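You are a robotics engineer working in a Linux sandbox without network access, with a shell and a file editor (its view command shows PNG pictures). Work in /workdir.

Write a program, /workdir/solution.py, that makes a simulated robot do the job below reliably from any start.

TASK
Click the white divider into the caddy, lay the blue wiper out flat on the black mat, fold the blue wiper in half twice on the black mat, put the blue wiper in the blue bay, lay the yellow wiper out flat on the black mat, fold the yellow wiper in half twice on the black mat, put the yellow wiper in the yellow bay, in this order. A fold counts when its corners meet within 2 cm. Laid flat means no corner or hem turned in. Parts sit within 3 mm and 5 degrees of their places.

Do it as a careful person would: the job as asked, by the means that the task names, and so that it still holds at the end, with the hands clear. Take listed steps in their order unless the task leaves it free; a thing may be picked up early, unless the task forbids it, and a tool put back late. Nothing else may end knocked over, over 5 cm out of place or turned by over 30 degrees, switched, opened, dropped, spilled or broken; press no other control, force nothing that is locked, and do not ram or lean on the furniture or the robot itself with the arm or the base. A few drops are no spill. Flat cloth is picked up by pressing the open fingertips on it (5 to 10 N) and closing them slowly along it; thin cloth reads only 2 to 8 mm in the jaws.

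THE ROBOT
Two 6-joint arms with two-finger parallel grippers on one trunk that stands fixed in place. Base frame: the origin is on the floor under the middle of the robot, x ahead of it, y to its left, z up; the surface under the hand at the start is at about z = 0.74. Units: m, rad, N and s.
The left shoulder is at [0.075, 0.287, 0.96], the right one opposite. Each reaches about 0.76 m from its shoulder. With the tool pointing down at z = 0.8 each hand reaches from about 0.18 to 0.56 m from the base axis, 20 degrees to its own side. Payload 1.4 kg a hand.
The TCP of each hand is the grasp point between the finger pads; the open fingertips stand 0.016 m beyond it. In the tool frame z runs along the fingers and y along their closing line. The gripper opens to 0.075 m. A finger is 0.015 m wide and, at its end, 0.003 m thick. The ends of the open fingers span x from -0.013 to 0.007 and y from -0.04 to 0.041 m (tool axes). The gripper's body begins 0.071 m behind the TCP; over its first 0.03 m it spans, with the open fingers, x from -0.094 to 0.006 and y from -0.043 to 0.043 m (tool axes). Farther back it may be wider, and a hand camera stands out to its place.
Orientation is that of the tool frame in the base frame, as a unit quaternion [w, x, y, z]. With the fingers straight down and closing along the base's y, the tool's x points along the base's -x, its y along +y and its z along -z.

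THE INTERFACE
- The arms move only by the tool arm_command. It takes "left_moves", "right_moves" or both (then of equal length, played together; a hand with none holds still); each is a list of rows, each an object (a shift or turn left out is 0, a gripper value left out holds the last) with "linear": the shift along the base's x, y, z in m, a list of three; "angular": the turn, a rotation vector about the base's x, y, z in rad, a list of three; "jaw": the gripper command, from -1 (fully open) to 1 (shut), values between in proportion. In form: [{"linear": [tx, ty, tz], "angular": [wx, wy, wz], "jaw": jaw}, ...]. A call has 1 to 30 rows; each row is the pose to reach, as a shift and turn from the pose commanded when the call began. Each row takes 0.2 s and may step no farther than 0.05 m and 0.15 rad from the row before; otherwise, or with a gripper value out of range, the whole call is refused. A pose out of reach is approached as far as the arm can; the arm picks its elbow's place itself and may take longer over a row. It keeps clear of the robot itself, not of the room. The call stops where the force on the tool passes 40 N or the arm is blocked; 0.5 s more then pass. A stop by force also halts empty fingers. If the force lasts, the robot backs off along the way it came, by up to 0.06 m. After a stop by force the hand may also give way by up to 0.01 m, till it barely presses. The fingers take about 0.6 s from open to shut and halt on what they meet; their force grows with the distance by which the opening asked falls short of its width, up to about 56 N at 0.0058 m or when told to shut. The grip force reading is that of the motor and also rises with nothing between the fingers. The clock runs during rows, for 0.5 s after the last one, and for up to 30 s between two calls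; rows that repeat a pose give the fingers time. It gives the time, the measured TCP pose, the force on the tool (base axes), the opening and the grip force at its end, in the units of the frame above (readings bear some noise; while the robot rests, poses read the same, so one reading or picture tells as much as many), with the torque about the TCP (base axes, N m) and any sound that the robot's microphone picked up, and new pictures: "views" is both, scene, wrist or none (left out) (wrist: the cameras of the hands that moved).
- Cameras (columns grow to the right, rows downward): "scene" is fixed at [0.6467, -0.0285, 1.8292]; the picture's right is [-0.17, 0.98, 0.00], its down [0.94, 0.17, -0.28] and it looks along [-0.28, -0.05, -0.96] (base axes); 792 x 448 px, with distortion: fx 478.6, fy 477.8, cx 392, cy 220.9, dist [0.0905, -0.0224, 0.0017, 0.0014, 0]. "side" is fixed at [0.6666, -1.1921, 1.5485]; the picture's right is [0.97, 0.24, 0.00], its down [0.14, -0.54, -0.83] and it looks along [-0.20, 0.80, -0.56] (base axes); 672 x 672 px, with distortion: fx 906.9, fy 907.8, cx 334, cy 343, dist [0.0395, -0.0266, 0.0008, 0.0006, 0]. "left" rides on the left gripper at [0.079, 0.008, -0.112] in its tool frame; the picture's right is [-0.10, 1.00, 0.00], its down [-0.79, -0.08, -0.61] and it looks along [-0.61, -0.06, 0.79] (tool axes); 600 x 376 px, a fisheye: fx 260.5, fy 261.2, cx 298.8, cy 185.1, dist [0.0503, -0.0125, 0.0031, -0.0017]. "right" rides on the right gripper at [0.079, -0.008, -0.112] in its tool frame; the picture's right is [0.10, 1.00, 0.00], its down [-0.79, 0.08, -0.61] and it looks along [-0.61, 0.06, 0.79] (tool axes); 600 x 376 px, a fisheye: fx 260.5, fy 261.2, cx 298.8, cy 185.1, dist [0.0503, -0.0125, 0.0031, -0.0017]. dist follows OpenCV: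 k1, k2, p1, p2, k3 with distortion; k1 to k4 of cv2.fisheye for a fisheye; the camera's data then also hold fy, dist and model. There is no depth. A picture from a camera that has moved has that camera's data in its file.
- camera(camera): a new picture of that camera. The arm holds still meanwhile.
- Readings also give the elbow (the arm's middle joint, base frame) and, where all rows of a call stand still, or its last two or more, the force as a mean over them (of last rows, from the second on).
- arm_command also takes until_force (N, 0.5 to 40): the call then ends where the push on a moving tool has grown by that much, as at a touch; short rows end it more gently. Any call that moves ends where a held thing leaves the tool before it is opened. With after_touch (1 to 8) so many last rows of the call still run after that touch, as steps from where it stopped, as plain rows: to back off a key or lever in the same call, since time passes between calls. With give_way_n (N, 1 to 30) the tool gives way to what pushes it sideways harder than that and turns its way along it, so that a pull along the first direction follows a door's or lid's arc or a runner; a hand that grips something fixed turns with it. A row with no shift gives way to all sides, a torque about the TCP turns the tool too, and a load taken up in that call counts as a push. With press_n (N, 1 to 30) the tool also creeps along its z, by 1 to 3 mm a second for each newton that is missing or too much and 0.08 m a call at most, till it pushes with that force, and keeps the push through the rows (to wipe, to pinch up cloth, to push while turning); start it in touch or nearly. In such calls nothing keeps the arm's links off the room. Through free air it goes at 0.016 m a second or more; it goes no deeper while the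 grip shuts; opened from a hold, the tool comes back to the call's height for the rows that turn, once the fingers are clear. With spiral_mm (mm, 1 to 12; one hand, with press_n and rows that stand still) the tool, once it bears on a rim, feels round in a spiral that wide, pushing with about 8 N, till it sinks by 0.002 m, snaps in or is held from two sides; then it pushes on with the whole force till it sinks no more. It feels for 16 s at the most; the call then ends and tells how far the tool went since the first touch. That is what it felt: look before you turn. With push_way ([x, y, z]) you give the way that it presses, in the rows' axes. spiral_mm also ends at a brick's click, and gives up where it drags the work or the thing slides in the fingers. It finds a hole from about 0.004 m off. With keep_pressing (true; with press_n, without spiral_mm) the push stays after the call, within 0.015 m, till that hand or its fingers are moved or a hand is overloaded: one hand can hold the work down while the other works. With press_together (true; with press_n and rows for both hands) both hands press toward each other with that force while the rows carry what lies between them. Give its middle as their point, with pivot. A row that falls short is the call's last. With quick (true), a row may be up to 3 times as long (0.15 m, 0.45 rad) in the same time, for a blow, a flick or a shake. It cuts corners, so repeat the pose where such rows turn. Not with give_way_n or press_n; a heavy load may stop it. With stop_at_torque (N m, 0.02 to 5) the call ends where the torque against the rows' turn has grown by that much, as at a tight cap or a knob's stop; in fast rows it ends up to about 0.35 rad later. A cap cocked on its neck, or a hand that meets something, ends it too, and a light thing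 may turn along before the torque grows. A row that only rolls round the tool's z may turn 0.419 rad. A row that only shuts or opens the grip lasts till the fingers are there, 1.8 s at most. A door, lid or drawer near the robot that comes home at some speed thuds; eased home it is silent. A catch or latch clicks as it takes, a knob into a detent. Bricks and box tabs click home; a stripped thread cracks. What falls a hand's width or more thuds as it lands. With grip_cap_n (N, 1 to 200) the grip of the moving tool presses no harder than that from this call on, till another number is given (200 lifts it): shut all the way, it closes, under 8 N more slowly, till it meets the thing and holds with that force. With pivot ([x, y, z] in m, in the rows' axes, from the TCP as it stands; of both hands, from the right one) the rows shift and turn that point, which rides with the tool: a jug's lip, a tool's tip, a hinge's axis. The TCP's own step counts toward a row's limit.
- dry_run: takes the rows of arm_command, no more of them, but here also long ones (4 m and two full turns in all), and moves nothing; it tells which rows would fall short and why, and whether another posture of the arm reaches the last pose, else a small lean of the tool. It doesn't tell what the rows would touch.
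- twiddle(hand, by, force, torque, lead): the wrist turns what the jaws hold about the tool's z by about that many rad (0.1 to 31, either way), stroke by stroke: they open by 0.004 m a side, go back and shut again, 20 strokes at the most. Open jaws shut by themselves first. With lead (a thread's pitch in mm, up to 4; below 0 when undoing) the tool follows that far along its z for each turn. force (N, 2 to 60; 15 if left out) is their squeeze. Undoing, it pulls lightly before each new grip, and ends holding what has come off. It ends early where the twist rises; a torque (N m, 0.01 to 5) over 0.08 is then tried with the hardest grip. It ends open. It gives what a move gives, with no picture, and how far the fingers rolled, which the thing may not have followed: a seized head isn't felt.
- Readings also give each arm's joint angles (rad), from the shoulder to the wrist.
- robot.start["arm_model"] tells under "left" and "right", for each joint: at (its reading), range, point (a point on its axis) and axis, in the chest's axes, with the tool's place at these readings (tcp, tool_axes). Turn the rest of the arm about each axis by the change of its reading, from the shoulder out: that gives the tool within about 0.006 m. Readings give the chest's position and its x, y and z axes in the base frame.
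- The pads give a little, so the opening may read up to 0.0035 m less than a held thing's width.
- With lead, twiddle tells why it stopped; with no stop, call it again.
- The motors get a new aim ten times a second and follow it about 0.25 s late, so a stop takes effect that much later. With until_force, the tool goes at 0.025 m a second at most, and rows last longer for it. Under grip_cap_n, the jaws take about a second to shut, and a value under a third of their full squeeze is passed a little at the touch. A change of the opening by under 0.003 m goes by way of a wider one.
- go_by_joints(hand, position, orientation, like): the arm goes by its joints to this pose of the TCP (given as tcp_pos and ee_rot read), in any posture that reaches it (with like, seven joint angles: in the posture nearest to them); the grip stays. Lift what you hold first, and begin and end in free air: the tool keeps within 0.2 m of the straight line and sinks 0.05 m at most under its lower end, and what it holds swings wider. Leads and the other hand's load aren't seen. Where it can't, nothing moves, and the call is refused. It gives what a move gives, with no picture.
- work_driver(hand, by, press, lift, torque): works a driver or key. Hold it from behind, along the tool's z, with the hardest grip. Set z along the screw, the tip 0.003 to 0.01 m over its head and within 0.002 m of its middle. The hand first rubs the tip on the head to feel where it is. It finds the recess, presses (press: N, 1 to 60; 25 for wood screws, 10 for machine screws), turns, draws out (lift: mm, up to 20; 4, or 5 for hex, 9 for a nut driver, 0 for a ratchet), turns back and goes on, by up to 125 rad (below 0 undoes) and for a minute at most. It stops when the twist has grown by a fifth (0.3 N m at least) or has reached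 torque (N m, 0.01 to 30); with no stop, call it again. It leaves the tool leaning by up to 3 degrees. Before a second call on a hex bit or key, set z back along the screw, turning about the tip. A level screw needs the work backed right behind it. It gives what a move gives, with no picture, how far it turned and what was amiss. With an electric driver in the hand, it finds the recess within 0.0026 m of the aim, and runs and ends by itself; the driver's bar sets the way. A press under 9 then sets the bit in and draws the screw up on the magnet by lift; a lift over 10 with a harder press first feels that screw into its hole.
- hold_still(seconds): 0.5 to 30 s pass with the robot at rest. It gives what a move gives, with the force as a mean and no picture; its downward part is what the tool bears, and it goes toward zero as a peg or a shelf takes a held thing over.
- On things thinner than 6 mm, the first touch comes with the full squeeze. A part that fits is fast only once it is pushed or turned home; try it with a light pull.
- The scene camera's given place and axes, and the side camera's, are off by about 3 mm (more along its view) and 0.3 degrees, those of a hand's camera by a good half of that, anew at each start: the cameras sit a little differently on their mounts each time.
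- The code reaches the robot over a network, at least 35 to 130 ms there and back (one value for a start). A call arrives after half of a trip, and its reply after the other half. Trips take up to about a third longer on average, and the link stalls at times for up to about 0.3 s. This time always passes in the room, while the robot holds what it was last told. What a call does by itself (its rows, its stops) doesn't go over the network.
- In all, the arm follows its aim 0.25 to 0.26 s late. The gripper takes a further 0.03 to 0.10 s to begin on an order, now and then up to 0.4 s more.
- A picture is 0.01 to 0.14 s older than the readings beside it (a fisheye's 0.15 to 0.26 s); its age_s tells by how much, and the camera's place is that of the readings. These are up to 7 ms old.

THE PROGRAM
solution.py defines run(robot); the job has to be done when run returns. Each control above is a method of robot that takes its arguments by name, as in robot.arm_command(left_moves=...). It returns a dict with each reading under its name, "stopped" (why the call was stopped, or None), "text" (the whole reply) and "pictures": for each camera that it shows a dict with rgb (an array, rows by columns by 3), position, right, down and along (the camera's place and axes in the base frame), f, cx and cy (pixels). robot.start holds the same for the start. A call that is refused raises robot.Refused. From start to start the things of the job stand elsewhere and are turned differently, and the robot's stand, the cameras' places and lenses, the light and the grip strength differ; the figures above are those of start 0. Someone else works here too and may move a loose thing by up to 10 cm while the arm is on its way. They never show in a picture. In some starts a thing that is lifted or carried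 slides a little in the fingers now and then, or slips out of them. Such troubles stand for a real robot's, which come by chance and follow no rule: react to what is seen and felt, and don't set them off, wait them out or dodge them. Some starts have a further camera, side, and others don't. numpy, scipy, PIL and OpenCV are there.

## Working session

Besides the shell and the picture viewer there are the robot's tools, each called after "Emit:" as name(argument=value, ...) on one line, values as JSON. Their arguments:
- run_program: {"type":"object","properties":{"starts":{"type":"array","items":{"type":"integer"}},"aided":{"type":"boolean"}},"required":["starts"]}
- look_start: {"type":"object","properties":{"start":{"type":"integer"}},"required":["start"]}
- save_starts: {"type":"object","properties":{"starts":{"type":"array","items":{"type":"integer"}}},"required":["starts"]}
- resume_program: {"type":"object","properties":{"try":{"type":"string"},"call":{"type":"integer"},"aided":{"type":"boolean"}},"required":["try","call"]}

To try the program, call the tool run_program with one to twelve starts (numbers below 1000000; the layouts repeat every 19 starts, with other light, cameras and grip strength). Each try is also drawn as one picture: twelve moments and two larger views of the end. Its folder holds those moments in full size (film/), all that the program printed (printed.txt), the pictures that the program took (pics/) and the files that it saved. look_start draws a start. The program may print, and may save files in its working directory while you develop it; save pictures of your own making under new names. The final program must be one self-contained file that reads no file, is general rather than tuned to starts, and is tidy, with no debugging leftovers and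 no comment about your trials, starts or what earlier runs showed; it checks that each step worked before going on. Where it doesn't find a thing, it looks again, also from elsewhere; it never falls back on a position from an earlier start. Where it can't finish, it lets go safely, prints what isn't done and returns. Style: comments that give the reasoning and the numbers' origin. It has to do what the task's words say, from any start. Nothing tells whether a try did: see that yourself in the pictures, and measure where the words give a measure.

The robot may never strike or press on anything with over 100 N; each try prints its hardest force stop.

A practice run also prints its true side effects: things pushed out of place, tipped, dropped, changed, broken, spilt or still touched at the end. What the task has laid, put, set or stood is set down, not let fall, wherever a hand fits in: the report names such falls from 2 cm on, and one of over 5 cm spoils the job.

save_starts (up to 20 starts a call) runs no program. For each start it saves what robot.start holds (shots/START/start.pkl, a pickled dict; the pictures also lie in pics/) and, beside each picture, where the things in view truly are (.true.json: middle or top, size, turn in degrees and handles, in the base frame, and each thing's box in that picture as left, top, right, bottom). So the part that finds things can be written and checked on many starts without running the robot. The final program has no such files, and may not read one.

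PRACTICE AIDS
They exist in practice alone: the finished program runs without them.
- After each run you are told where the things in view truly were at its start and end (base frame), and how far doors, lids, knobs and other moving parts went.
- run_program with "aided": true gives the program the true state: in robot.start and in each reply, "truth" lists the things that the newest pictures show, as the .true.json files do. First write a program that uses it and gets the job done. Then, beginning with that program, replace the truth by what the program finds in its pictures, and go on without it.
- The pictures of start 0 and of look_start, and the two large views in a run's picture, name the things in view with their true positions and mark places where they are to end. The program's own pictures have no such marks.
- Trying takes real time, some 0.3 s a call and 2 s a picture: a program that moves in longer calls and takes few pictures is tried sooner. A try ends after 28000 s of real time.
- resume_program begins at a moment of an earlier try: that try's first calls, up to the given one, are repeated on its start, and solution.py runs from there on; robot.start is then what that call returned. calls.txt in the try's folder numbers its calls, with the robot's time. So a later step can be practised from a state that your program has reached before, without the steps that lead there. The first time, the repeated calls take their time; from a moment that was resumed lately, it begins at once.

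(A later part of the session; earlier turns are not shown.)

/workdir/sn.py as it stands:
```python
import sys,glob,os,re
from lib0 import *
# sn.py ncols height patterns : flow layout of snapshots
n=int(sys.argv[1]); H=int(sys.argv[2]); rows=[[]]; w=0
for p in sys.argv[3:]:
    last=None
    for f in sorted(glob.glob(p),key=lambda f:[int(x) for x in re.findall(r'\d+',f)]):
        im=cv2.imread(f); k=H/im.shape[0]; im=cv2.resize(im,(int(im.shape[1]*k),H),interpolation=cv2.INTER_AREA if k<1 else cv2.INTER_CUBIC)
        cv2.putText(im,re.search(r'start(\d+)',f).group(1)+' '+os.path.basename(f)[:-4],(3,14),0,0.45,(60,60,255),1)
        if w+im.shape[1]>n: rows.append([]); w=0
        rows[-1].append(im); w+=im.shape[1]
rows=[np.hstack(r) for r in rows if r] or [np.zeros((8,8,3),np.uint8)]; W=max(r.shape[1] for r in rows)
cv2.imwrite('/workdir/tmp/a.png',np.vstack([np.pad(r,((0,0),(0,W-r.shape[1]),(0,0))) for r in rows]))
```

Emit:
run_program(starts=[38,39,40,41,42,43,44,45,47,51], aided=true)

```text
start 38: the program ran to its end; ended at 83 s after 26 calls; force stops 0; side effects: wiper blue is still touched; picture: runs/067_start38/film.png
truly, at the start (base frame, m): white divider middle [0.473, -0.329, 0.771], turned -3.0 degrees; blue wiper middle [0.311, 0.233, 0.759], its own corners [[0.251, 0.325, 0.741], [0.273, 0.221, 0.741], [0.31, 0.146, 0.741], [0.39, 0.306, 0.743]], 31% lying open; black mat top [0.47, -0.09, 0.743], turned -90.0 degrees; blue bay top [0.356, -0.46, 0.744], turned -90.0 degrees; yellow wiper middle [0.608, 0.206, 0.757], its own corners [[0.574, 0.253, 0.741], [0.655, 0.202, 0.741], [0.692, 0.13, 0.741], [0.486, 0.208, 0.741]], 33% lying open; yellow bay top [0.544, -0.46, 0.744], turned -90.0 degrees; wiper caddy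 middle [0.45, -0.46, 0.758], turned -90.0 degrees
truly, at the end (base frame, m): white divider middle [0.473, -0.329, 0.771], turned -3.0 degrees; blue wiper middle [0.393, -0.127, 0.772], its own corners [[0.304, -0.05, 0.744], [0.374, -0.082, 0.744], [0.4, -0.238, 0.803], [0.44, -0.037, 0.759]], 26% lying open; black mat top [0.47, -0.09, 0.743], turned -90.0 degrees; blue bay top [0.356, -0.46, 0.744], turned -90.0 degrees; yellow wiper middle [0.608, 0.206, 0.757], its own corners [[0.574, 0.253, 0.741], [0.655, 0.202, 0.741], [0.692, 0.13, 0.741], [0.486, 0.208, 0.741]], 33% lying open; yellow bay top [0.544, -0.46, 0.744], turned -90.0 degrees; wiper caddy middle [0.45, -0.46, 0.758], turned -90.0 degrees
EXC

start 39: the program ran to its end; ended at 57 s after 20 calls; force stops 0; side effects: wiper blue is still touched; picture: runs/067_start39/film.png
truly, at the start (base frame, m): white divider middle [0.438, -0.227, 0.771], turned 1.0 degrees; blue wiper middle [0.395, 0.321, 0.76], its own corners [[0.341, 0.409, 0.741], [0.361, 0.308, 0.741], [0.394, 0.225, 0.741], [0.461, 0.392, 0.743]], 31% lying open; black mat top [0.52, 0.01, 0.743], turned -90.0 degrees; blue bay top [0.406, -0.36, 0.744], turned -90.0 degrees; yellow wiper middle [0.654, 0.312, 0.756], its own corners [[0.636, 0.361, 0.741], [0.703, 0.306, 0.741], [0.707, 0.198, 0.75], [0.52, 0.35, 0.741]], 36% lying open; yellow bay top [0.594, -0.36, 0.744], turned -90.0 degrees; wiper caddy middle [0.5, -0.36, 0.758], turned -90.0 degrees
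truly, at the end (base frame, m): white divider middle [0.438, -0.227, 0.771], turned 1.0 degrees; blue wiper middle [0.444, 0.044, 0.755], its own corners [[0.366, 0.164, 0.744], [0.422, 0.096, 0.744], [0.461, -0.121, 0.75], [0.528, 0.119, 0.751]], 41% lying open; black mat top [0.52, 0.01, 0.743], turned -90.0 degrees; blue bay top [0.406, -0.36, 0.744], turned -90.0 degrees; yellow wiper middle [0.654, 0.312, 0.756], its own corners [[0.636, 0.361, 0.741], [0.703, 0.306, 0.741], [0.707, 0.198, 0.75], [0.52, 0.35, 0.741]], 36% lying open; yellow bay top [0.594, -0.36, 0.744], turned -90.0 degrees; wiper caddy middle [0.5, -0.36, 0.758], turned -90.0 degrees
EXC

start 40: the program ran to its end; ended at 30 s after 9 calls; force stops 0; side effects: wiper blue is still touched; picture: runs/067_start40/film.png
truly, at the start (base frame, m): white divider middle [0.424, -0.333, 0.771], turned 2.0 degrees; blue wiper middle [0.321, 0.248, 0.762], its own corners [[0.276, 0.338, 0.741], [0.282, 0.236, 0.741], [0.331, 0.142, 0.741], [0.39, 0.315, 0.743]], 30% lying open; black mat top [0.47, -0.09, 0.743], turned -90.0 degrees; blue bay top [0.356, -0.46, 0.744], turned -90.0 degrees; yellow wiper middle [0.576, 0.195, 0.758], its own corners [[0.566, 0.26, 0.741], [0.625, 0.181, 0.741], [0.621, 0.081, 0.744], [0.458, 0.233, 0.741]], 33% lying open; yellow bay top [0.544, -0.46, 0.744], turned -90.0 degrees; wiper caddy middle [0.45, -0.46, 0.758], turned -90.0 degrees
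truly, at the end (base frame, m): white divider middle [0.424, -0.333, 0.771], turned 2.0 degrees; blue wiper middle [0.394, 0.009, 0.754], its own corners [[0.322, 0.136, 0.741], [0.355, 0.089, 0.744], [0.443, -0.148, 0.752], [0.486, 0.086, 0.746]], 41% lying open; black mat top [0.47, -0.09, 0.743], turned -90.0 degrees; blue bay top [0.356, -0.46, 0.744], turned -90.0 degrees; yellow wiper middle [0.576, 0.195, 0.758], its own corners [[0.566, 0.26, 0.741], [0.625, 0.181, 0.741], [0.621, 0.081, 0.744], [0.458, 0.233, 0.741]], 33% lying open; yellow bay top [0.544, -0.46, 0.744], turned -90.0 degrees; wiper caddy middle [0.45, -0.46, 0.758], turned -90.0 degrees
EXC

start 41: the program ran to its end; ended at 223 s after 71 calls; force stops 0; side effects: none; picture: runs/067_start41/film.png
truly, at the start (base frame, m): white divider middle [0.37, -0.37, 0.771], turned 0.0 degrees; blue wiper middle [0.247, 0.204, 0.76], its own corners [[0.194, 0.272, 0.741], [0.202, 0.175, 0.741], [0.285, 0.087, 0.741], [0.32, 0.271, 0.743]], 30% lying open; black mat top [0.42, -0.14, 0.743], turned -90.0 degrees; blue bay top [0.306, -0.51, 0.744], turned -90.0 degrees; yellow wiper middle [0.544, 0.17, 0.757], its own corners [[0.505, 0.233, 0.741], [0.6, 0.185, 0.741], [0.614, 0.068, 0.748], [0.411, 0.177, 0.741]], 36% lying open; yellow bay top [0.494, -0.51, 0.744], turned -90.0 degrees; wiper caddy middle [0.4, -0.51, 0.758], turned -90.0 degrees
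truly, at the end (base frame, m): white divider middle [0.37, -0.37, 0.771], turned 0.0 degrees; blue wiper middle [0.525, -0.146, 0.754], its own corners [[0.584, -0.076, 0.745], [0.574, -0.279, 0.755], [0.511, -0.203, 0.745], [0.596, 0.011, 0.755]], 37% lying open; black mat top [0.42, -0.14, 0.743], turned -90.0 degrees; blue bay top [0.306, -0.51, 0.744], turned -90.0 degrees; yellow wiper middle [0.544, 0.17, 0.757], its own corners [[0.505, 0.233, 0.741], [0.6, 0.185, 0.741], [0.614, 0.068, 0.748], [0.411, 0.177, 0.741]], 36% lying open; yellow bay top [0.494, -0.51, 0.744], turned -90.0 degrees; wiper caddy middle [0.4, -0.51, 0.758], turned -90.0 degrees
EXC

start 42: the program ran to its end; ended at 216 s after 65 calls; force stops 3, the hardest at 40 N; side effects: none; picture: runs/067_start42/film.png
truly, at the start (base frame, m): white divider middle [0.428, -0.382, 0.771], turned -3.0 degrees; blue wiper middle [0.319, 0.212, 0.76], its own corners [[0.259, 0.302, 0.741], [0.279, 0.21, 0.741], [0.308, 0.121, 0.741], [0.396, 0.278, 0.743]], 29% lying open; black mat top [0.47, -0.14, 0.743], turned -90.0 degrees; blue bay top [0.356, -0.51, 0.744], turned -90.0 degrees; yellow wiper middle [0.588, 0.162, 0.758], its own corners [[0.612, 0.222, 0.743], [0.636, 0.136, 0.741], [0.6, 0.046, 0.745], [0.488, 0.24, 0.741]], 32% lying open; yellow bay top [0.544, -0.51, 0.744], turned -90.0 degrees; wiper caddy middle [0.45, -0.51, 0.758], turned -90.0 degrees
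truly, at the end (base frame, m): white divider middle [0.428, -0.382, 0.771], turned -3.0 degrees; blue wiper middle [0.454, -0.127, 0.745], its own corners [[0.586, 0.022, 0.746], [0.313, 0.003, 0.744], [0.325, -0.279, 0.744], [0.571, -0.259, 0.746]], 96% lying open; black mat top [0.47, -0.14, 0.743], turned -90.0 degrees; blue bay top [0.356, -0.51, 0.744], turned -90.0 degrees; yellow wiper middle [0.587, 0.161, 0.758], its own corners [[0.612, 0.222, 0.743], [0.636, 0.136, 0.741], [0.6, 0.046, 0.745], [0.488, 0.241, 0.741]], 32% lying open; yellow bay top [0.544, -0.51, 0.744], turned -90.0 degrees; wiper caddy middle [0.45, -0.51, 0.758], turned -90.0 degrees
EXC

start 43: the program ran to its end; ended at 139 s after 50 calls; force stops 0; side effects: wiper blue is still touched; picture: runs/067_start43/film.png
truly, at the start (base frame, m): white divider middle [0.347, -0.28, 0.771], turned 1.0 degrees; blue wiper middle [0.259, 0.297, 0.759], its own corners [[0.196, 0.389, 0.741], [0.236, 0.291, 0.741], [0.297, 0.195, 0.741], [0.31, 0.388, 0.743]], 31% lying open; black mat top [0.42, -0.04, 0.743], turned -90.0 degrees; blue bay top [0.306, -0.41, 0.744], turned -90.0 degrees; yellow wiper middle [0.544, 0.201, 0.758], its own corners [[0.528, 0.255, 0.746], [0.593, 0.209, 0.741], [0.62, 0.108, 0.745], [0.427, 0.216, 0.741]], 33% lying open; yellow bay top [0.494, -0.41, 0.744], turned -90.0 degrees; wiper caddy middle [0.4, -0.41, 0.758], turned -90.0 degrees
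truly, at the end (base frame, m): white divider middle [0.347, -0.28, 0.771], turned 1.0 degrees; blue wiper middle [0.416, -0.072, 0.755], its own corners [[0.329, 0.024, 0.763], [0.382, -0.029, 0.745], [0.451, -0.135, 0.744], [0.505, 0.002, 0.746]], 31% lying open; black mat top [0.42, -0.04, 0.743], turned -90.0 degrees; blue bay top [0.306, -0.41, 0.744], turned -90.0 degrees; yellow wiper middle [0.544, 0.201, 0.758], its own corners [[0.528, 0.255, 0.746], [0.593, 0.209, 0.741], [0.62, 0.109, 0.745], [0.427, 0.215, 0.741]], 33% lying open; yellow bay top [0.494, -0.41, 0.744], turned -90.0 degrees; wiper caddy middle [0.4, -0.41, 0.758], turned -90.0 degrees
EXC

start 44: the program ran to its end; ended at 209 s after 61 calls; force stops 0; side effects: none; picture: runs/067_start44/film.png
truly, at the start (base frame, m): white divider middle [0.374, -0.18, 0.771], turned 0.0 degrees; blue wiper middle [0.258, 0.406, 0.758], its own corners [[0.194, 0.498, 0.741], [0.236, 0.398, 0.741], [0.264, 0.302, 0.741], [0.332, 0.482, 0.743]], 32% lying open; black mat top [0.42, 0.06, 0.743], turned -90.0 degrees; blue bay top [0.306, -0.31, 0.744], turned -90.0 degrees; yellow wiper middle [0.522, 0.423, 0.757], its own corners [[0.493, 0.494, 0.741], [0.582, 0.436, 0.741], [0.597, 0.344, 0.741], [0.404, 0.427, 0.741]], 34% lying open; yellow bay top [0.494, -0.31, 0.744], turned -90.0 degrees; wiper caddy middle [0.4, -0.31, 0.758], turned -90.0 degrees
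truly, at the end (base frame, m): white divider middle [0.374, -0.18, 0.771], turned 0.0 degrees; blue wiper middle [0.425, 0.0, 0.747], its own corners [[0.317, 0.163, 0.744], [0.319, -0.103, 0.751], [0.532, -0.168, 0.742], [0.58, 0.114, 0.746]], 89% lying open; black mat top [0.42, 0.06, 0.743], turned -90.0 degrees; blue bay top [0.306, -0.31, 0.744], turned -90.0 degrees; yellow wiper middle [0.522, 0.423, 0.757], its own corners [[0.493, 0.494, 0.741], [0.582, 0.436, 0.741], [0.597, 0.344, 0.741], [0.404, 0.427, 0.741]], 34% lying open; yellow bay top [0.494, -0.31, 0.744], turned -90.0 degrees; wiper caddy middle [0.4, -0.31, 0.758], turned -90.0 degrees
EXC

start 45: the program ran to its end; ended at 188 s after 59 calls; force stops 0; side effects: none; picture: runs/067_start45/film.png
truly, at the start (base frame, m): white divider middle [0.396, -0.275, 0.771], turned 0.0 degrees; blue wiper middle [0.325, 0.29, 0.763], its own corners [[0.246, 0.356, 0.741], [0.298, 0.286, 0.741], [0.316, 0.213, 0.741], [0.419, 0.348, 0.744]], 26% lying open; black mat top [0.47, -0.04, 0.743], turned -90.0 degrees; blue bay top [0.356, -0.41, 0.744], turned -90.0 degrees; yellow wiper middle [0.635, 0.287, 0.757], its own corners [[0.626, 0.358, 0.741], [0.681, 0.268, 0.741], [0.664, 0.173, 0.745], [0.512, 0.341, 0.741]], 35% lying open; yellow bay top [0.544, -0.41, 0.744], turned -90.0 degrees
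truly, at the end (base frame, m): white divider middle [0.396, -0.275, 0.771], turned 0.0 degrees; blue wiper middle [0.413, -0.035, 0.746], its own corners [[0.37, 0.108, 0.746], [0.346, -0.158, 0.758], [0.537, -0.18, 0.744], [0.546, 0.103, 0.744]], 81% lying open; black mat top [0.47, -0.04, 0.743], turned -90.0 degrees; blue bay top [0.356, -0.41, 0.744], turned -90.0 degrees; yellow wiper middle [0.635, 0.287, 0.757], its own corners [[0.626, 0.358, 0.741], [0.681, 0.268, 0.741], [0.664, 0.173, 0.745], [0.512, 0.341, 0.741]], 35% lying open; yellow bay top [0.544, -0.41, 0.744], turned -90.0 degrees; wiper caddy middle [0.45, -0.41, 0.758], turned -90.0 degrees
EXC

start 47: the program ran to its end; ended at 206 s after 66 calls; force stops 0; side effects: none; picture: runs/067_start47/film.png
truly, at the start (base frame, m): white divider middle [0.377, -0.279, 0.771], turned -4.0 degrees; blue wiper middle [0.295, 0.271, 0.76], its own corners [[0.241, 0.359, 0.741], [0.261, 0.258, 0.741], [0.294, 0.175, 0.741], [0.361, 0.342, 0.743]], 31% lying open; black mat top [0.42, -0.04, 0.743], turned -90.0 degrees; blue bay top [0.306, -0.41, 0.744], turned -90.0 degrees; yellow wiper middle [0.573, 0.25, 0.757], its own corners [[0.564, 0.323, 0.741], [0.629, 0.239, 0.741], [0.614, 0.137, 0.744], [0.459, 0.299, 0.741]], 35% lying open; yellow bay top [0.494, -0.41, 0.744], turned -90.0 degrees; wiper caddy middle [0.4, -0.41, 0.758], turned -90.0 degrees
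truly, at the end (base frame, m): white divider middle [0.377, -0.279, 0.771], turned -4.0 degrees; blue wiper middle [0.453, -0.054, 0.745], its own corners [[0.31, 0.089, 0.744], [0.32, -0.198, 0.744], [0.586, -0.189, 0.744], [0.584, 0.09, 0.744]], 98% lying open; black mat top [0.42, -0.04, 0.743], turned -90.0 degrees; blue bay top [0.306, -0.41, 0.744], turned -90.0 degrees; yellow wiper middle [0.573, 0.25, 0.757], its own corners [[0.564, 0.323, 0.741], [0.629, 0.239, 0.741], [0.614, 0.137, 0.744], [0.459, 0.299, 0.741]], 35% lying open; yellow bay top [0.494, -0.41, 0.744], turned -90.0 degrees; wiper caddy middle [0.4, -0.41, 0.758], turned -90.0 degrees
EXC

start 51: the program ran to its end; ended at 54 s after 20 calls; force stops 0; side effects: wiper blue is still touched; picture: runs/067_start51/film.png
truly, at the start (base frame, m): white divider middle [0.445, -0.379, 0.771], turned -2.0 degrees; blue wiper middle [0.338, 0.187, 0.762], its own corners [[0.276, 0.274, 0.741], [0.312, 0.191, 0.741], [0.335, 0.076, 0.744], [0.413, 0.261, 0.743]], 30% lying open; black mat top [0.47, -0.14, 0.743], turned -90.0 degrees; blue bay top [0.356, -0.51, 0.744], turned -90.0 degrees; yellow wiper middle [0.592, 0.119, 0.759], its own corners [[0.548, 0.188, 0.741], [0.638, 0.135, 0.741], [0.677, 0.041, 0.744], [0.482, 0.132, 0.741]], 33% lying open; yellow bay top [0.544, -0.51, 0.744], turned -90.0 degrees; wiper caddy middle [0.45, -0.51, 0.758], turned -90.0 degrees
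truly, at the end (base frame, m): white divider middle [0.445, -0.379, 0.771], turned -2.0 degrees; blue wiper middle [0.344, 0.185, 0.761], its own corners [[0.274, 0.273, 0.741], [0.312, 0.191, 0.741], [0.378, 0.08, 0.747], [0.42, 0.238, 0.764]], 29% lying open; black mat top [0.47, -0.14, 0.743], turned -90.0 degrees; blue bay top [0.356, -0.51, 0.744], turned -90.0 degrees; yellow wiper middle [0.592, 0.119, 0.759], its own corners [[0.548, 0.188, 0.741], [0.638, 0.135, 0.741], [0.677, 0.041, 0.744], [0.482, 0.132, 0.741]], 33% lying open; yellow bay top [0.544, -0.51, 0.744], turned -90.0 degrees
EXC
```

```bash
cd /workdir && cat > lg <<'E'
#!/bin/bash
# lg run [height] [regex] [lines]: sheet + short log
cd /workdir; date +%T; python3 sn.py 1950 ${2:-260} "runs/$1*/s*.png"
for d in runs/$1*; do echo "== ${d#runs/} $(tail -1 $d/calls.txt | cut -d' ' -f1-3)"; grep -E "${3:-TRUTH|>>|Trouble|Error|TEST|line }" $d/log.txt | grep -v 'TEST still' | sed 's/^TEST //; s/^ *//' | cut -c1-${W:-170}; done | head -${4:-60}
E
./lg 067 190 'TEST|Error|again|Trouble' 120
```

```text
16:03:13
== 067_start38 25 83.0 s
quad 0.301 [150. 198. 171. 101.] [27.  6. 36. 11.] 62 -10
quad 0.348 [217. 200. 185. 182.] [92. 20.  7.  3.] 64 0
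hang [(-90, 14), (90, 10)]
Laying the blue wiper flat: it is not in the fingers; trying again.
quad 0.335 [145. 217. 203. 242.] [ 6. 10. 94. 69.] 83 31
hang [(-90, 20), (90, 20)]
w=Workplace(robot); f=LayFlat(w,'blue'); f.run(); print('TEST FLAT')
== 067_start39 19 56.6 s
quad 0.309 [171. 111.  76. 216.] [38.  6. 15.  2.] 79 19
quad 0.443 [169. 319. 207. 377.] [ 18.  94. 100.  68.] 96 22
hang [(-90, 10), (90, 10)]
w=Workplace(robot); f=LayFlat(w,'blue'); f.run(); print('TEST FLAT')
== 067_start40 8 30.2 s
quad 0.303 [151. 100. 154. 282.] [22.  6.  1. 47.] 50 14
w=Workplace(robot); f=LayFlat(w,'blue'); f.run(); print('TEST FLAT')
== 067_start41 71 222.5 s
quad 0.305 [130. 128. 169.  47.] [41. 11.  9. 22.] 101 -20
quad 0.283 [177. 183. 205. 128.] [30. 28.  4.  8.] 61 -36
hang [(-90, 20), (90, 30)]
Laying the blue wiper flat: it is not in the fingers; trying again.
quad 0.239 [122. 124. 145. 161.] [10.  8. 12. 14.] 25 -15
quad 0.242 [130. 135. 161. 139.] [11.  4.  5. 28.] 19 38
hang [(-90, 10), (0, 10)]
Laying the blue wiper flat: a hand could not go on; trying again.
quad 0.27 [142. 182. 162. 121.] [ 6. 11. 18. 21.] 16 26
hang [(-90, 10), (0, 20)]
Laying the blue wiper flat: it is not in the fingers; trying again.
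quad 0.26 [136. 170. 176. 138.] [ 2.  9. 13. 49.] 33 13
hang [(-90, 22), (90, 10)]
quad 0.425 [113. 265. 146. 259.] [ 1.  4. 15.  2.] 10 -7
hang [(-90, 10), (90, 10)]
w=Workplace(robot); f=LayFlat(w,'blue'); f.run(); print('TEST FLAT')
raise Trouble("it does not lie flat")
dev.Trouble: it does not lie flat
== 067_start42 65 215.5 s
quad 0.293 [165.  68. 194. 163.] [40.  4.  4. 11.] 80 21
quad 0.295 [226. 137. 245.  79.] [ 3. 11.  7.  8.] 34 -39
hang [(-90, 10), (45, 30)]
quad 0.84 [248. 282. 230. 289.] [ 4. 11.  1. 13.] 9 -4
hang [(-90, 10), (90, 10)]
quad 1.013 [278. 284. 273. 292.] [ 3.  4.  3. 16.] 12 3
hang [(-90, 36), (90, 10)]
Laying the blue wiper flat: it is not in the fingers; trying again.
quad 1.01 [283. 281. 276. 290.] [ 4.  7.  2. 18.] 7 3
hang [(-90, 10), (90, 10)]
quad 1.011 [275. 285. 267. 290.] [2. 6. 3. 9.] 17 4
hang [(-90, 28), (90, 10)]
Laying the blue wiper flat: it is not in the fingers; trying again.
quad 1.003 [268. 284. 278. 290.] [3. 8. 4. 6.] 9 3
hang [(-90, 36), (90, 10)]
Laying the blue wiper flat: it is not in the fingers; trying again.
w=Workplace(robot); f=LayFlat(w,'blue'); f.run(); print('TEST FLAT')
raise Trouble("it does not lie flat")
dev.Trouble: it does not lie flat
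== 067_start43 49 139.2 s
quad 0.307 [241. 142. 331. 301.] [ 40.  20.  24. 219.] 97 -47
Laying the blue wiper flat: it is not in the fingers; trying again.
quad 0.304 [208. 147.  54. 180.] [13. 26.  6.  0.] 70 -42
Laying the blue wiper flat: it is not in the fingers; trying again.
quad 0.31 [ 51. 179. 165. 234.] [ 5. 23. 29. 25.] 78 7
Laying the blue wiper flat: it is not in the fingers; trying again.
quad 0.298 [ 66. 172. 181. 222.] [ 4. 25. 36. 25.] 74 8
Laying the blue wiper flat: it is not in the fingers; trying again.
quad 0.288 [134. 117. 197. 172.] [ 3. 18.  5. 24.] 47 1
quad 0.331 [144. 204. 161. 173.] [ 3. 10. 83.  1.] 75 26
hang [(-90, 10), (0, 10)]
w=Workplace(robot); f=LayFlat(w,'blue'); f.run(); print('TEST FLAT')
== 067_start44 61 208.8 s
quad 0.312 [195. 142. 384. 323.] [ 78.   9. 148.  32.] 114 -10
Laying the blue wiper flat: it is not in the fingers; trying again.
quad 0.321 [137. 284. 154. 244.] [ 8.  8. 98. 20.] 247 23
quad 0.384 [164. 300. 192. 354.] [ 8. 75. 96. 60.] 88 30
hang [(-90, 10), (90, 10)]
quad 0.994 [286. 288. 283. 280.] [11.  5.  5.  1.] 3 -4
hang [(-90, 30), (90, 28)]
Laying the blue wiper flat: a hand was blocked; trying again.
quad 0.993 [287. 287. 280. 283.] [12.  5.  6.  2.] 3 -4
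hang [(-90, 30), (90, 30)]
quad 0.99 [275. 285. 278. 284.] [5. 1. 8. 2.] 6 -4
hang [(-90, 10), (90, 10)]
Laying the blue wiper flat: it is not in the fingers; trying again.
quad 0.91 [242. 288. 257. 283.] [10.  3.  5.  4.] 8 -5
hang [(-90, 10), (90, 10)]
w=Workplace(robot); f=LayFlat(w,'blue'); f.run(); print('TEST FLAT')
raise Trouble("it does not lie flat")
dev.Trouble: it does not lie flat
== 067_start45 59 187.7 s
quad 0.249 [ 45. 182. 167. 293.] [  2.  40.  12. 178.] 190 -69
quad 0.392 [173. 295. 142. 314.] [18. 87. 95.  2.] 74 28
hang [(-90, 10), (90, 10)]
quad 0.987 [284. 288. 267. 278.] [4. 7. 3. 3.] 9 -2
smooth [2, 0]
quad 1.003 [285. 290. 265. 288.] [6. 6. 3. 3.] 11 -4
smooth [2, 0]
quad 1.0 [284. 289. 265. 287.] [6. 6. 2. 4.] 11 -5
smooth [2, 0]
quad 0.994 [286. 289. 265. 287.] [8. 6. 3. 3.] 11 -6
hang [(-90, 10), (90, 10)]
Laying the blue wiper flat: it is not in the fingers; trying again.
quad 0.808 [232. 288. 217. 285.] [8. 5. 3. 4.] 6 -7
hang [(-90, 10), (90, 10)]
w=Workplace(robot); f=LayFlat(w,'blue'); f.run(); print('TEST FLAT')
raise Trouble("it does not lie flat")
dev.Trouble: it does not lie flat
== 067_start47 66 206.1 s
quad 0.309 [ 38. 249. 212. 307.] [61. 27. 88.  7.] 150 14
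quad 0.427 [163. 323. 193. 382.] [ 25.  85. 103.  60.] 89 21
hang [(-90, 10), (90, 10)]
quad 0.999 [286. 287. 281. 280.] [4. 8. 4. 3.] 3 -2
hang [(-90, 10), (90, 10)]
Laying the blue wiper flat: it is not in the fingers; trying again.
quad 0.978 [270. 289. 272. 283.] [4. 8. 3. 3.] 12 -1
hang [(-90, 10), (90, 10)]
Laying the blue wiper flat: it is not in the fingers; trying again.
quad 0.988 [282. 288. 262. 280.] [3. 8. 3. 3.] 15 -3
hang [(-90, 32), (90, 24)]
Laying the blue wiper flat: a hand was blocked; trying again.
quad 0.988 [282. 288. 263. 280.] [3. 8. 3. 3.] 15 -3
hang [(-90, 10), (90, 10)]
```

View /workdir/tmp/a.png

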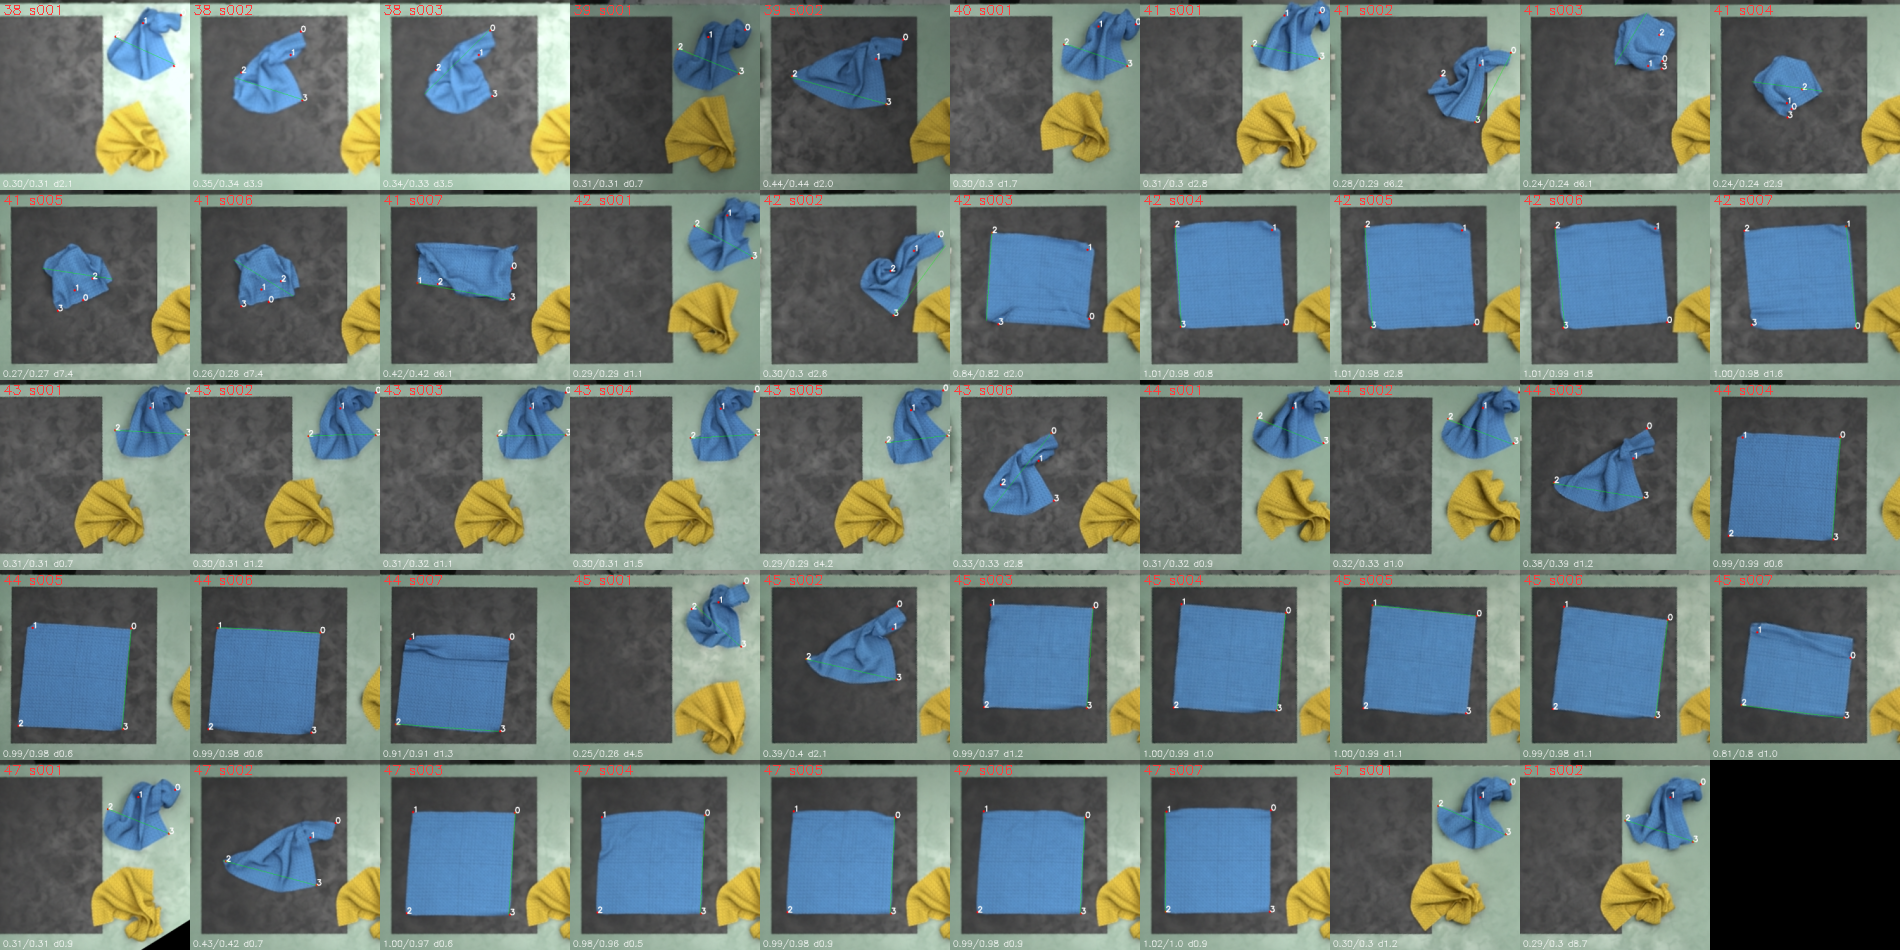

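```bash
cd /workdir && tail -3 runs/067_start40/log.txt | cut -c1-250; for s in 41 43 47; do echo == $s; grep -E "scoop t|carry|>>" runs/067_start$s/log.txt | sed -E 's/\[[^]]*\]//g; s/ t[0-9]+\(\+[0-9.]+\)//' | cut -c1-100 | head -24; done; grep -B3 -h "blocked;" runs/067*/log.txt | cut -c1-220; grep -h TRUTH runs/067_start47/log.txt | sed -n '3p;7p';  grep -h TRUTH runs/067_start44/log.txt | sed -n '4p;6p'; grep -h TRUTH runs/067_start45/log.txt | sed -n '3,5p'
```

```text
Refused: row 1 steps farther than a row can; nothing moved

== 41
#7 spread/tow/scoop | l  F gap 3.1 g4
      >> stopped in row 6 (left hand): the held thing left the tool; the commanded pose is now the m
#8 spread/tow/carry/glide | l  F gap 2.4 g4
#17 spread/hang/scoop | l  F gap 2.3 g6 | r  F gap 2.3 g2
#18 spread/hang/carry/glide | l  F gap 2.3 g6 | r  F gap 2.4 g2
#19 spread/hang/carry/glide | l  F gap 2.3 g6 | r  F gap 1.6 g0
#27 spread/tow/scoop | r  F gap 2.5 g26
#28 spread/tow/carry/glide | r  F gap 2.1 g25
#36 spread/hang/scoop | l  F gap 2.4 g36 | r  F gap 4.3 g16
#37 spread/hang/carry/glide | l  F gap 2.4 g37 | r  F gap 2.7 g9
      >> left hand out of reach, approached as far as the arm can: row 1 (row 1: the arm would meet 
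#46 spread/hang/scoop | l  F gap 2.1 g1 | r  F gap 3.1 g8
      >> stopped in row 6 (left hand): the held thing left the tool; the commanded pose is now the m
#54 spread/hang/scoop | l  F gap 3.6 g10 | r  F gap 4.0 g12
#55 spread/hang/carry/glide | l  F gap 3.4 g9 | r  F gap 3.0 g8
#56 spread/hang/carry/glide | l  F gap 3.5 g9 | r  F gap 3.0 g8
#57 spread/hang/carry/glide | l  F gap 3.5 g9 | r  F gap 3.0 g8
#58 spread/hang/carry/glide | l  F gap 3.5 g9 | r  F gap 3.0 g8
#65 spread/hang/scoop | l  F gap 2.8 g3 | r  F gap 2.0 g4
      >> stopped in row 6 (right hand): the held thing left the tool; the commanded pose is now the 
#66 spread/hang/carry/glide | l  F gap 2.8 g4 | r  F gap 2.0 g4
      >> stopped in row 2 (left hand): the held thing left the tool; the commanded pose is now the m
#67 spread/hang/carry/glide | l  F gap 2.8 g4 | r  F gap 2.0 g4
#68 spread/hang/carry/glide | l  F gap 2.7 g4 | r  F gap 2.0 g3
== 43
#7 spread/tow/scoop | l  F gap 0.7 g0
#14 spread/tow/scoop | l  F gap 1.6 g2
#15 spread/tow/carry/glide | l  F gap 1.4 g0
#23 spread/tow/scoop | l  F gap 2.0 g0
#30 spread/tow/scoop | l  F gap 1.7 g0
#37 spread/tow/scoop | l  F gap 2.4 g7
#38 spread/tow/carry/glide | l  F gap 2.4 g7
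#46 spread/hang/scoop | l  F gap 3.0 g4 | r  F gap 3.4 g9
      >> stopped in row 6 (left hand): the held thing left the tool; the commanded pose is now the m
#47 spread/hang/carry/glide | l  F gap 3.0 g4 | r  F gap 3.4 g9
      >> stopped in row 2 (left hand): the held thing left the tool; the commanded pose is now the m
#48 spread/hang/carry/glide | l  F gap 3.0 g4 | r  F gap 3.4 g9
      >> stopped in row 1 (left hand): the held thing left the tool; the commanded pose is now the m
#49 spread/hang/carry/glide | l  F gap 3.1 g4 | r  F gap 3.4 g9
      >> stopped in row 2 (left hand): the held thing left the tool; the commanded pose is now the m
    self.carry(path((above, 0.15), (above, drop + 0.03), (drop + 0.04, drop + 0.025)), speed=0.1,
  File "/workdir/parts/70_handling.py", line 100, in carry
== 47
#7 spread/tow/scoop | l  F gap 2.6 g10
#8 spread/tow/carry/glide | l  F gap 2.6 g9
#16 spread/hang/scoop | l  F gap 3.1 g5 | r  F gap 2.4 g3
      >> stopped in row 6 (left hand): the held thing left the tool; the commanded pose is now the m
#17 spread/hang/carry/glide | l  F gap 3.1 g4 | r  F gap 2.4 g3
#18 spread/hang/carry/glide | l  F gap 3.1 g5 | r  F gap 2.4 g2
#19 spread/hang/carry/glide | l  F gap 3.1 g4 | r  F gap 2.4 g2
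#20 spread/hang/carry/glide | l  F gap 3.1 g4 | r  F gap 2.4 g3
#27 spread/hang/scoop | l  F gap 2.6 g3 | r  F gap 4.1 g0
      >> stopped in row 6 (left hand): the held thing left the tool; the commanded pose is now the m
#34 spread/hang/scoop | l  F gap 2.9 g4 | r  F gap 2.1 g35
      >> stopped in row 6 (left hand): the held thing left the tool; the commanded pose is now the m
#35 spread/hang/carry/glide | l  F gap 2.9 g4 | r  F gap 3.3 g2
      >> stopped in row 2 (left hand): the held thing left the tool; the commanded pose is now the m
#36 spread/hang/carry/glide | l  F gap 2.0 g53 | r  F gap 2.2 g0
      >> right hand out of reach, approached as far as the arm can: row 5 (row 5: the arm can't take
#49 spread/hang/scoop | l  F gap 2.9 g3 | r  F gap 2.3 g32
      >> stopped in row 6 (left hand): the held thing left the tool; the commanded pose is now the m
#50 spread/hang/carry/glide | l  F gap 2.0 g50 | r  F gap 2.3 g32
      >> stopped in row 3 (right hand): the held thing left the tool; the commanded pose is now the 
#51 spread/hang/carry/glide | l  F gap 2.5 g4 | r  F gap 2.3 g32
#52 spread/hang/carry/glide | l  F gap 2.5 g3 | r  F gap 2.3 g32
#53 spread/hang/carry/glide | l  F gap 2.5 g3 | r  F gap 2.3 g32
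#60 spread/hang/scoop | l  F gap 2.8 g4 | r  F gap 2.8 g12
TEST still 0.0
#32 ead/hang/scoop/touch/glide t109(+1.7) | l [0.602, 0.1532, 0.7815] F[-5.6, 0.5, 0.4] gap 39.7 g0 | r [0.5839, -0.1116, 0.7763] F[-3.0, -0.6, 0.9] gap 40.4 g0
      >> right hand out of reach, approached as far as the arm can: row 5 (row 5: the arm can't take that pose from this posture; short by 0.007 m and 0.017 rad)
Laying the blue wiper flat: a hand was blocked; trying again.
--
TEST still 0.0
#42 ead/hang/scoop/touch/glide t132(+1.7) | l [0.57, 0.0798, 0.771] F[-5.2, 0.2, 0.0] gap 40.0 g0 | r [0.5676, -0.1886, 0.7699] F[3.2, 0.8, -1.9] gap 40.3 g0
      >> right hand out of reach, approached as far as the arm can: row 5 (row 5: the arm can't take that pose from this posture; short by 0.005 m and 0.017 rad)
Laying the blue wiper flat: a hand was blocked; trying again.
   TRUTH blue [[0.304, 0.099, 0.744], [0.302, -0.18, 0.744], [0.579, -0.197, 0.744], [0.583, 0.085, 0.744]] 0.97 0.752
   TRUTH blue [[0.297, 0.088, 0.745], [0.301, -0.198, 0.744], [0.575, -0.2, 0.744], [0.575, 0.085, 0.744]] 1.0 0.755
   TRUTH blue [[0.316, 0.186, 0.744], [0.317, -0.081, 0.744], [0.586, -0.119, 0.744], [0.596, 0.167, 0.744]] 0.99 0.751
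   TRUTH blue [[0.331, 0.186, 0.744], [0.318, -0.095, 0.744], [0.595, -0.12, 0.749], [0.605, 0.162, 0.749]] 0.98 0.76
   TRUTH blue [[0.313, 0.122, 0.744], [0.305, -0.159, 0.744], [0.585, -0.177, 0.744], [0.587, 0.104, 0.745]] 0.97 0.756
   TRUTH blue [[0.327, 0.129, 0.744], [0.303, -0.157, 0.744], [0.586, -0.178, 0.744], [0.594, 0.104, 0.744]] 0.99 0.758
   TRUTH blue [[0.335, 0.131, 0.744], [0.306, -0.154, 0.744], [0.588, -0.179, 0.744], [0.602, 0.102, 0.744]] 0.99 0.758
```

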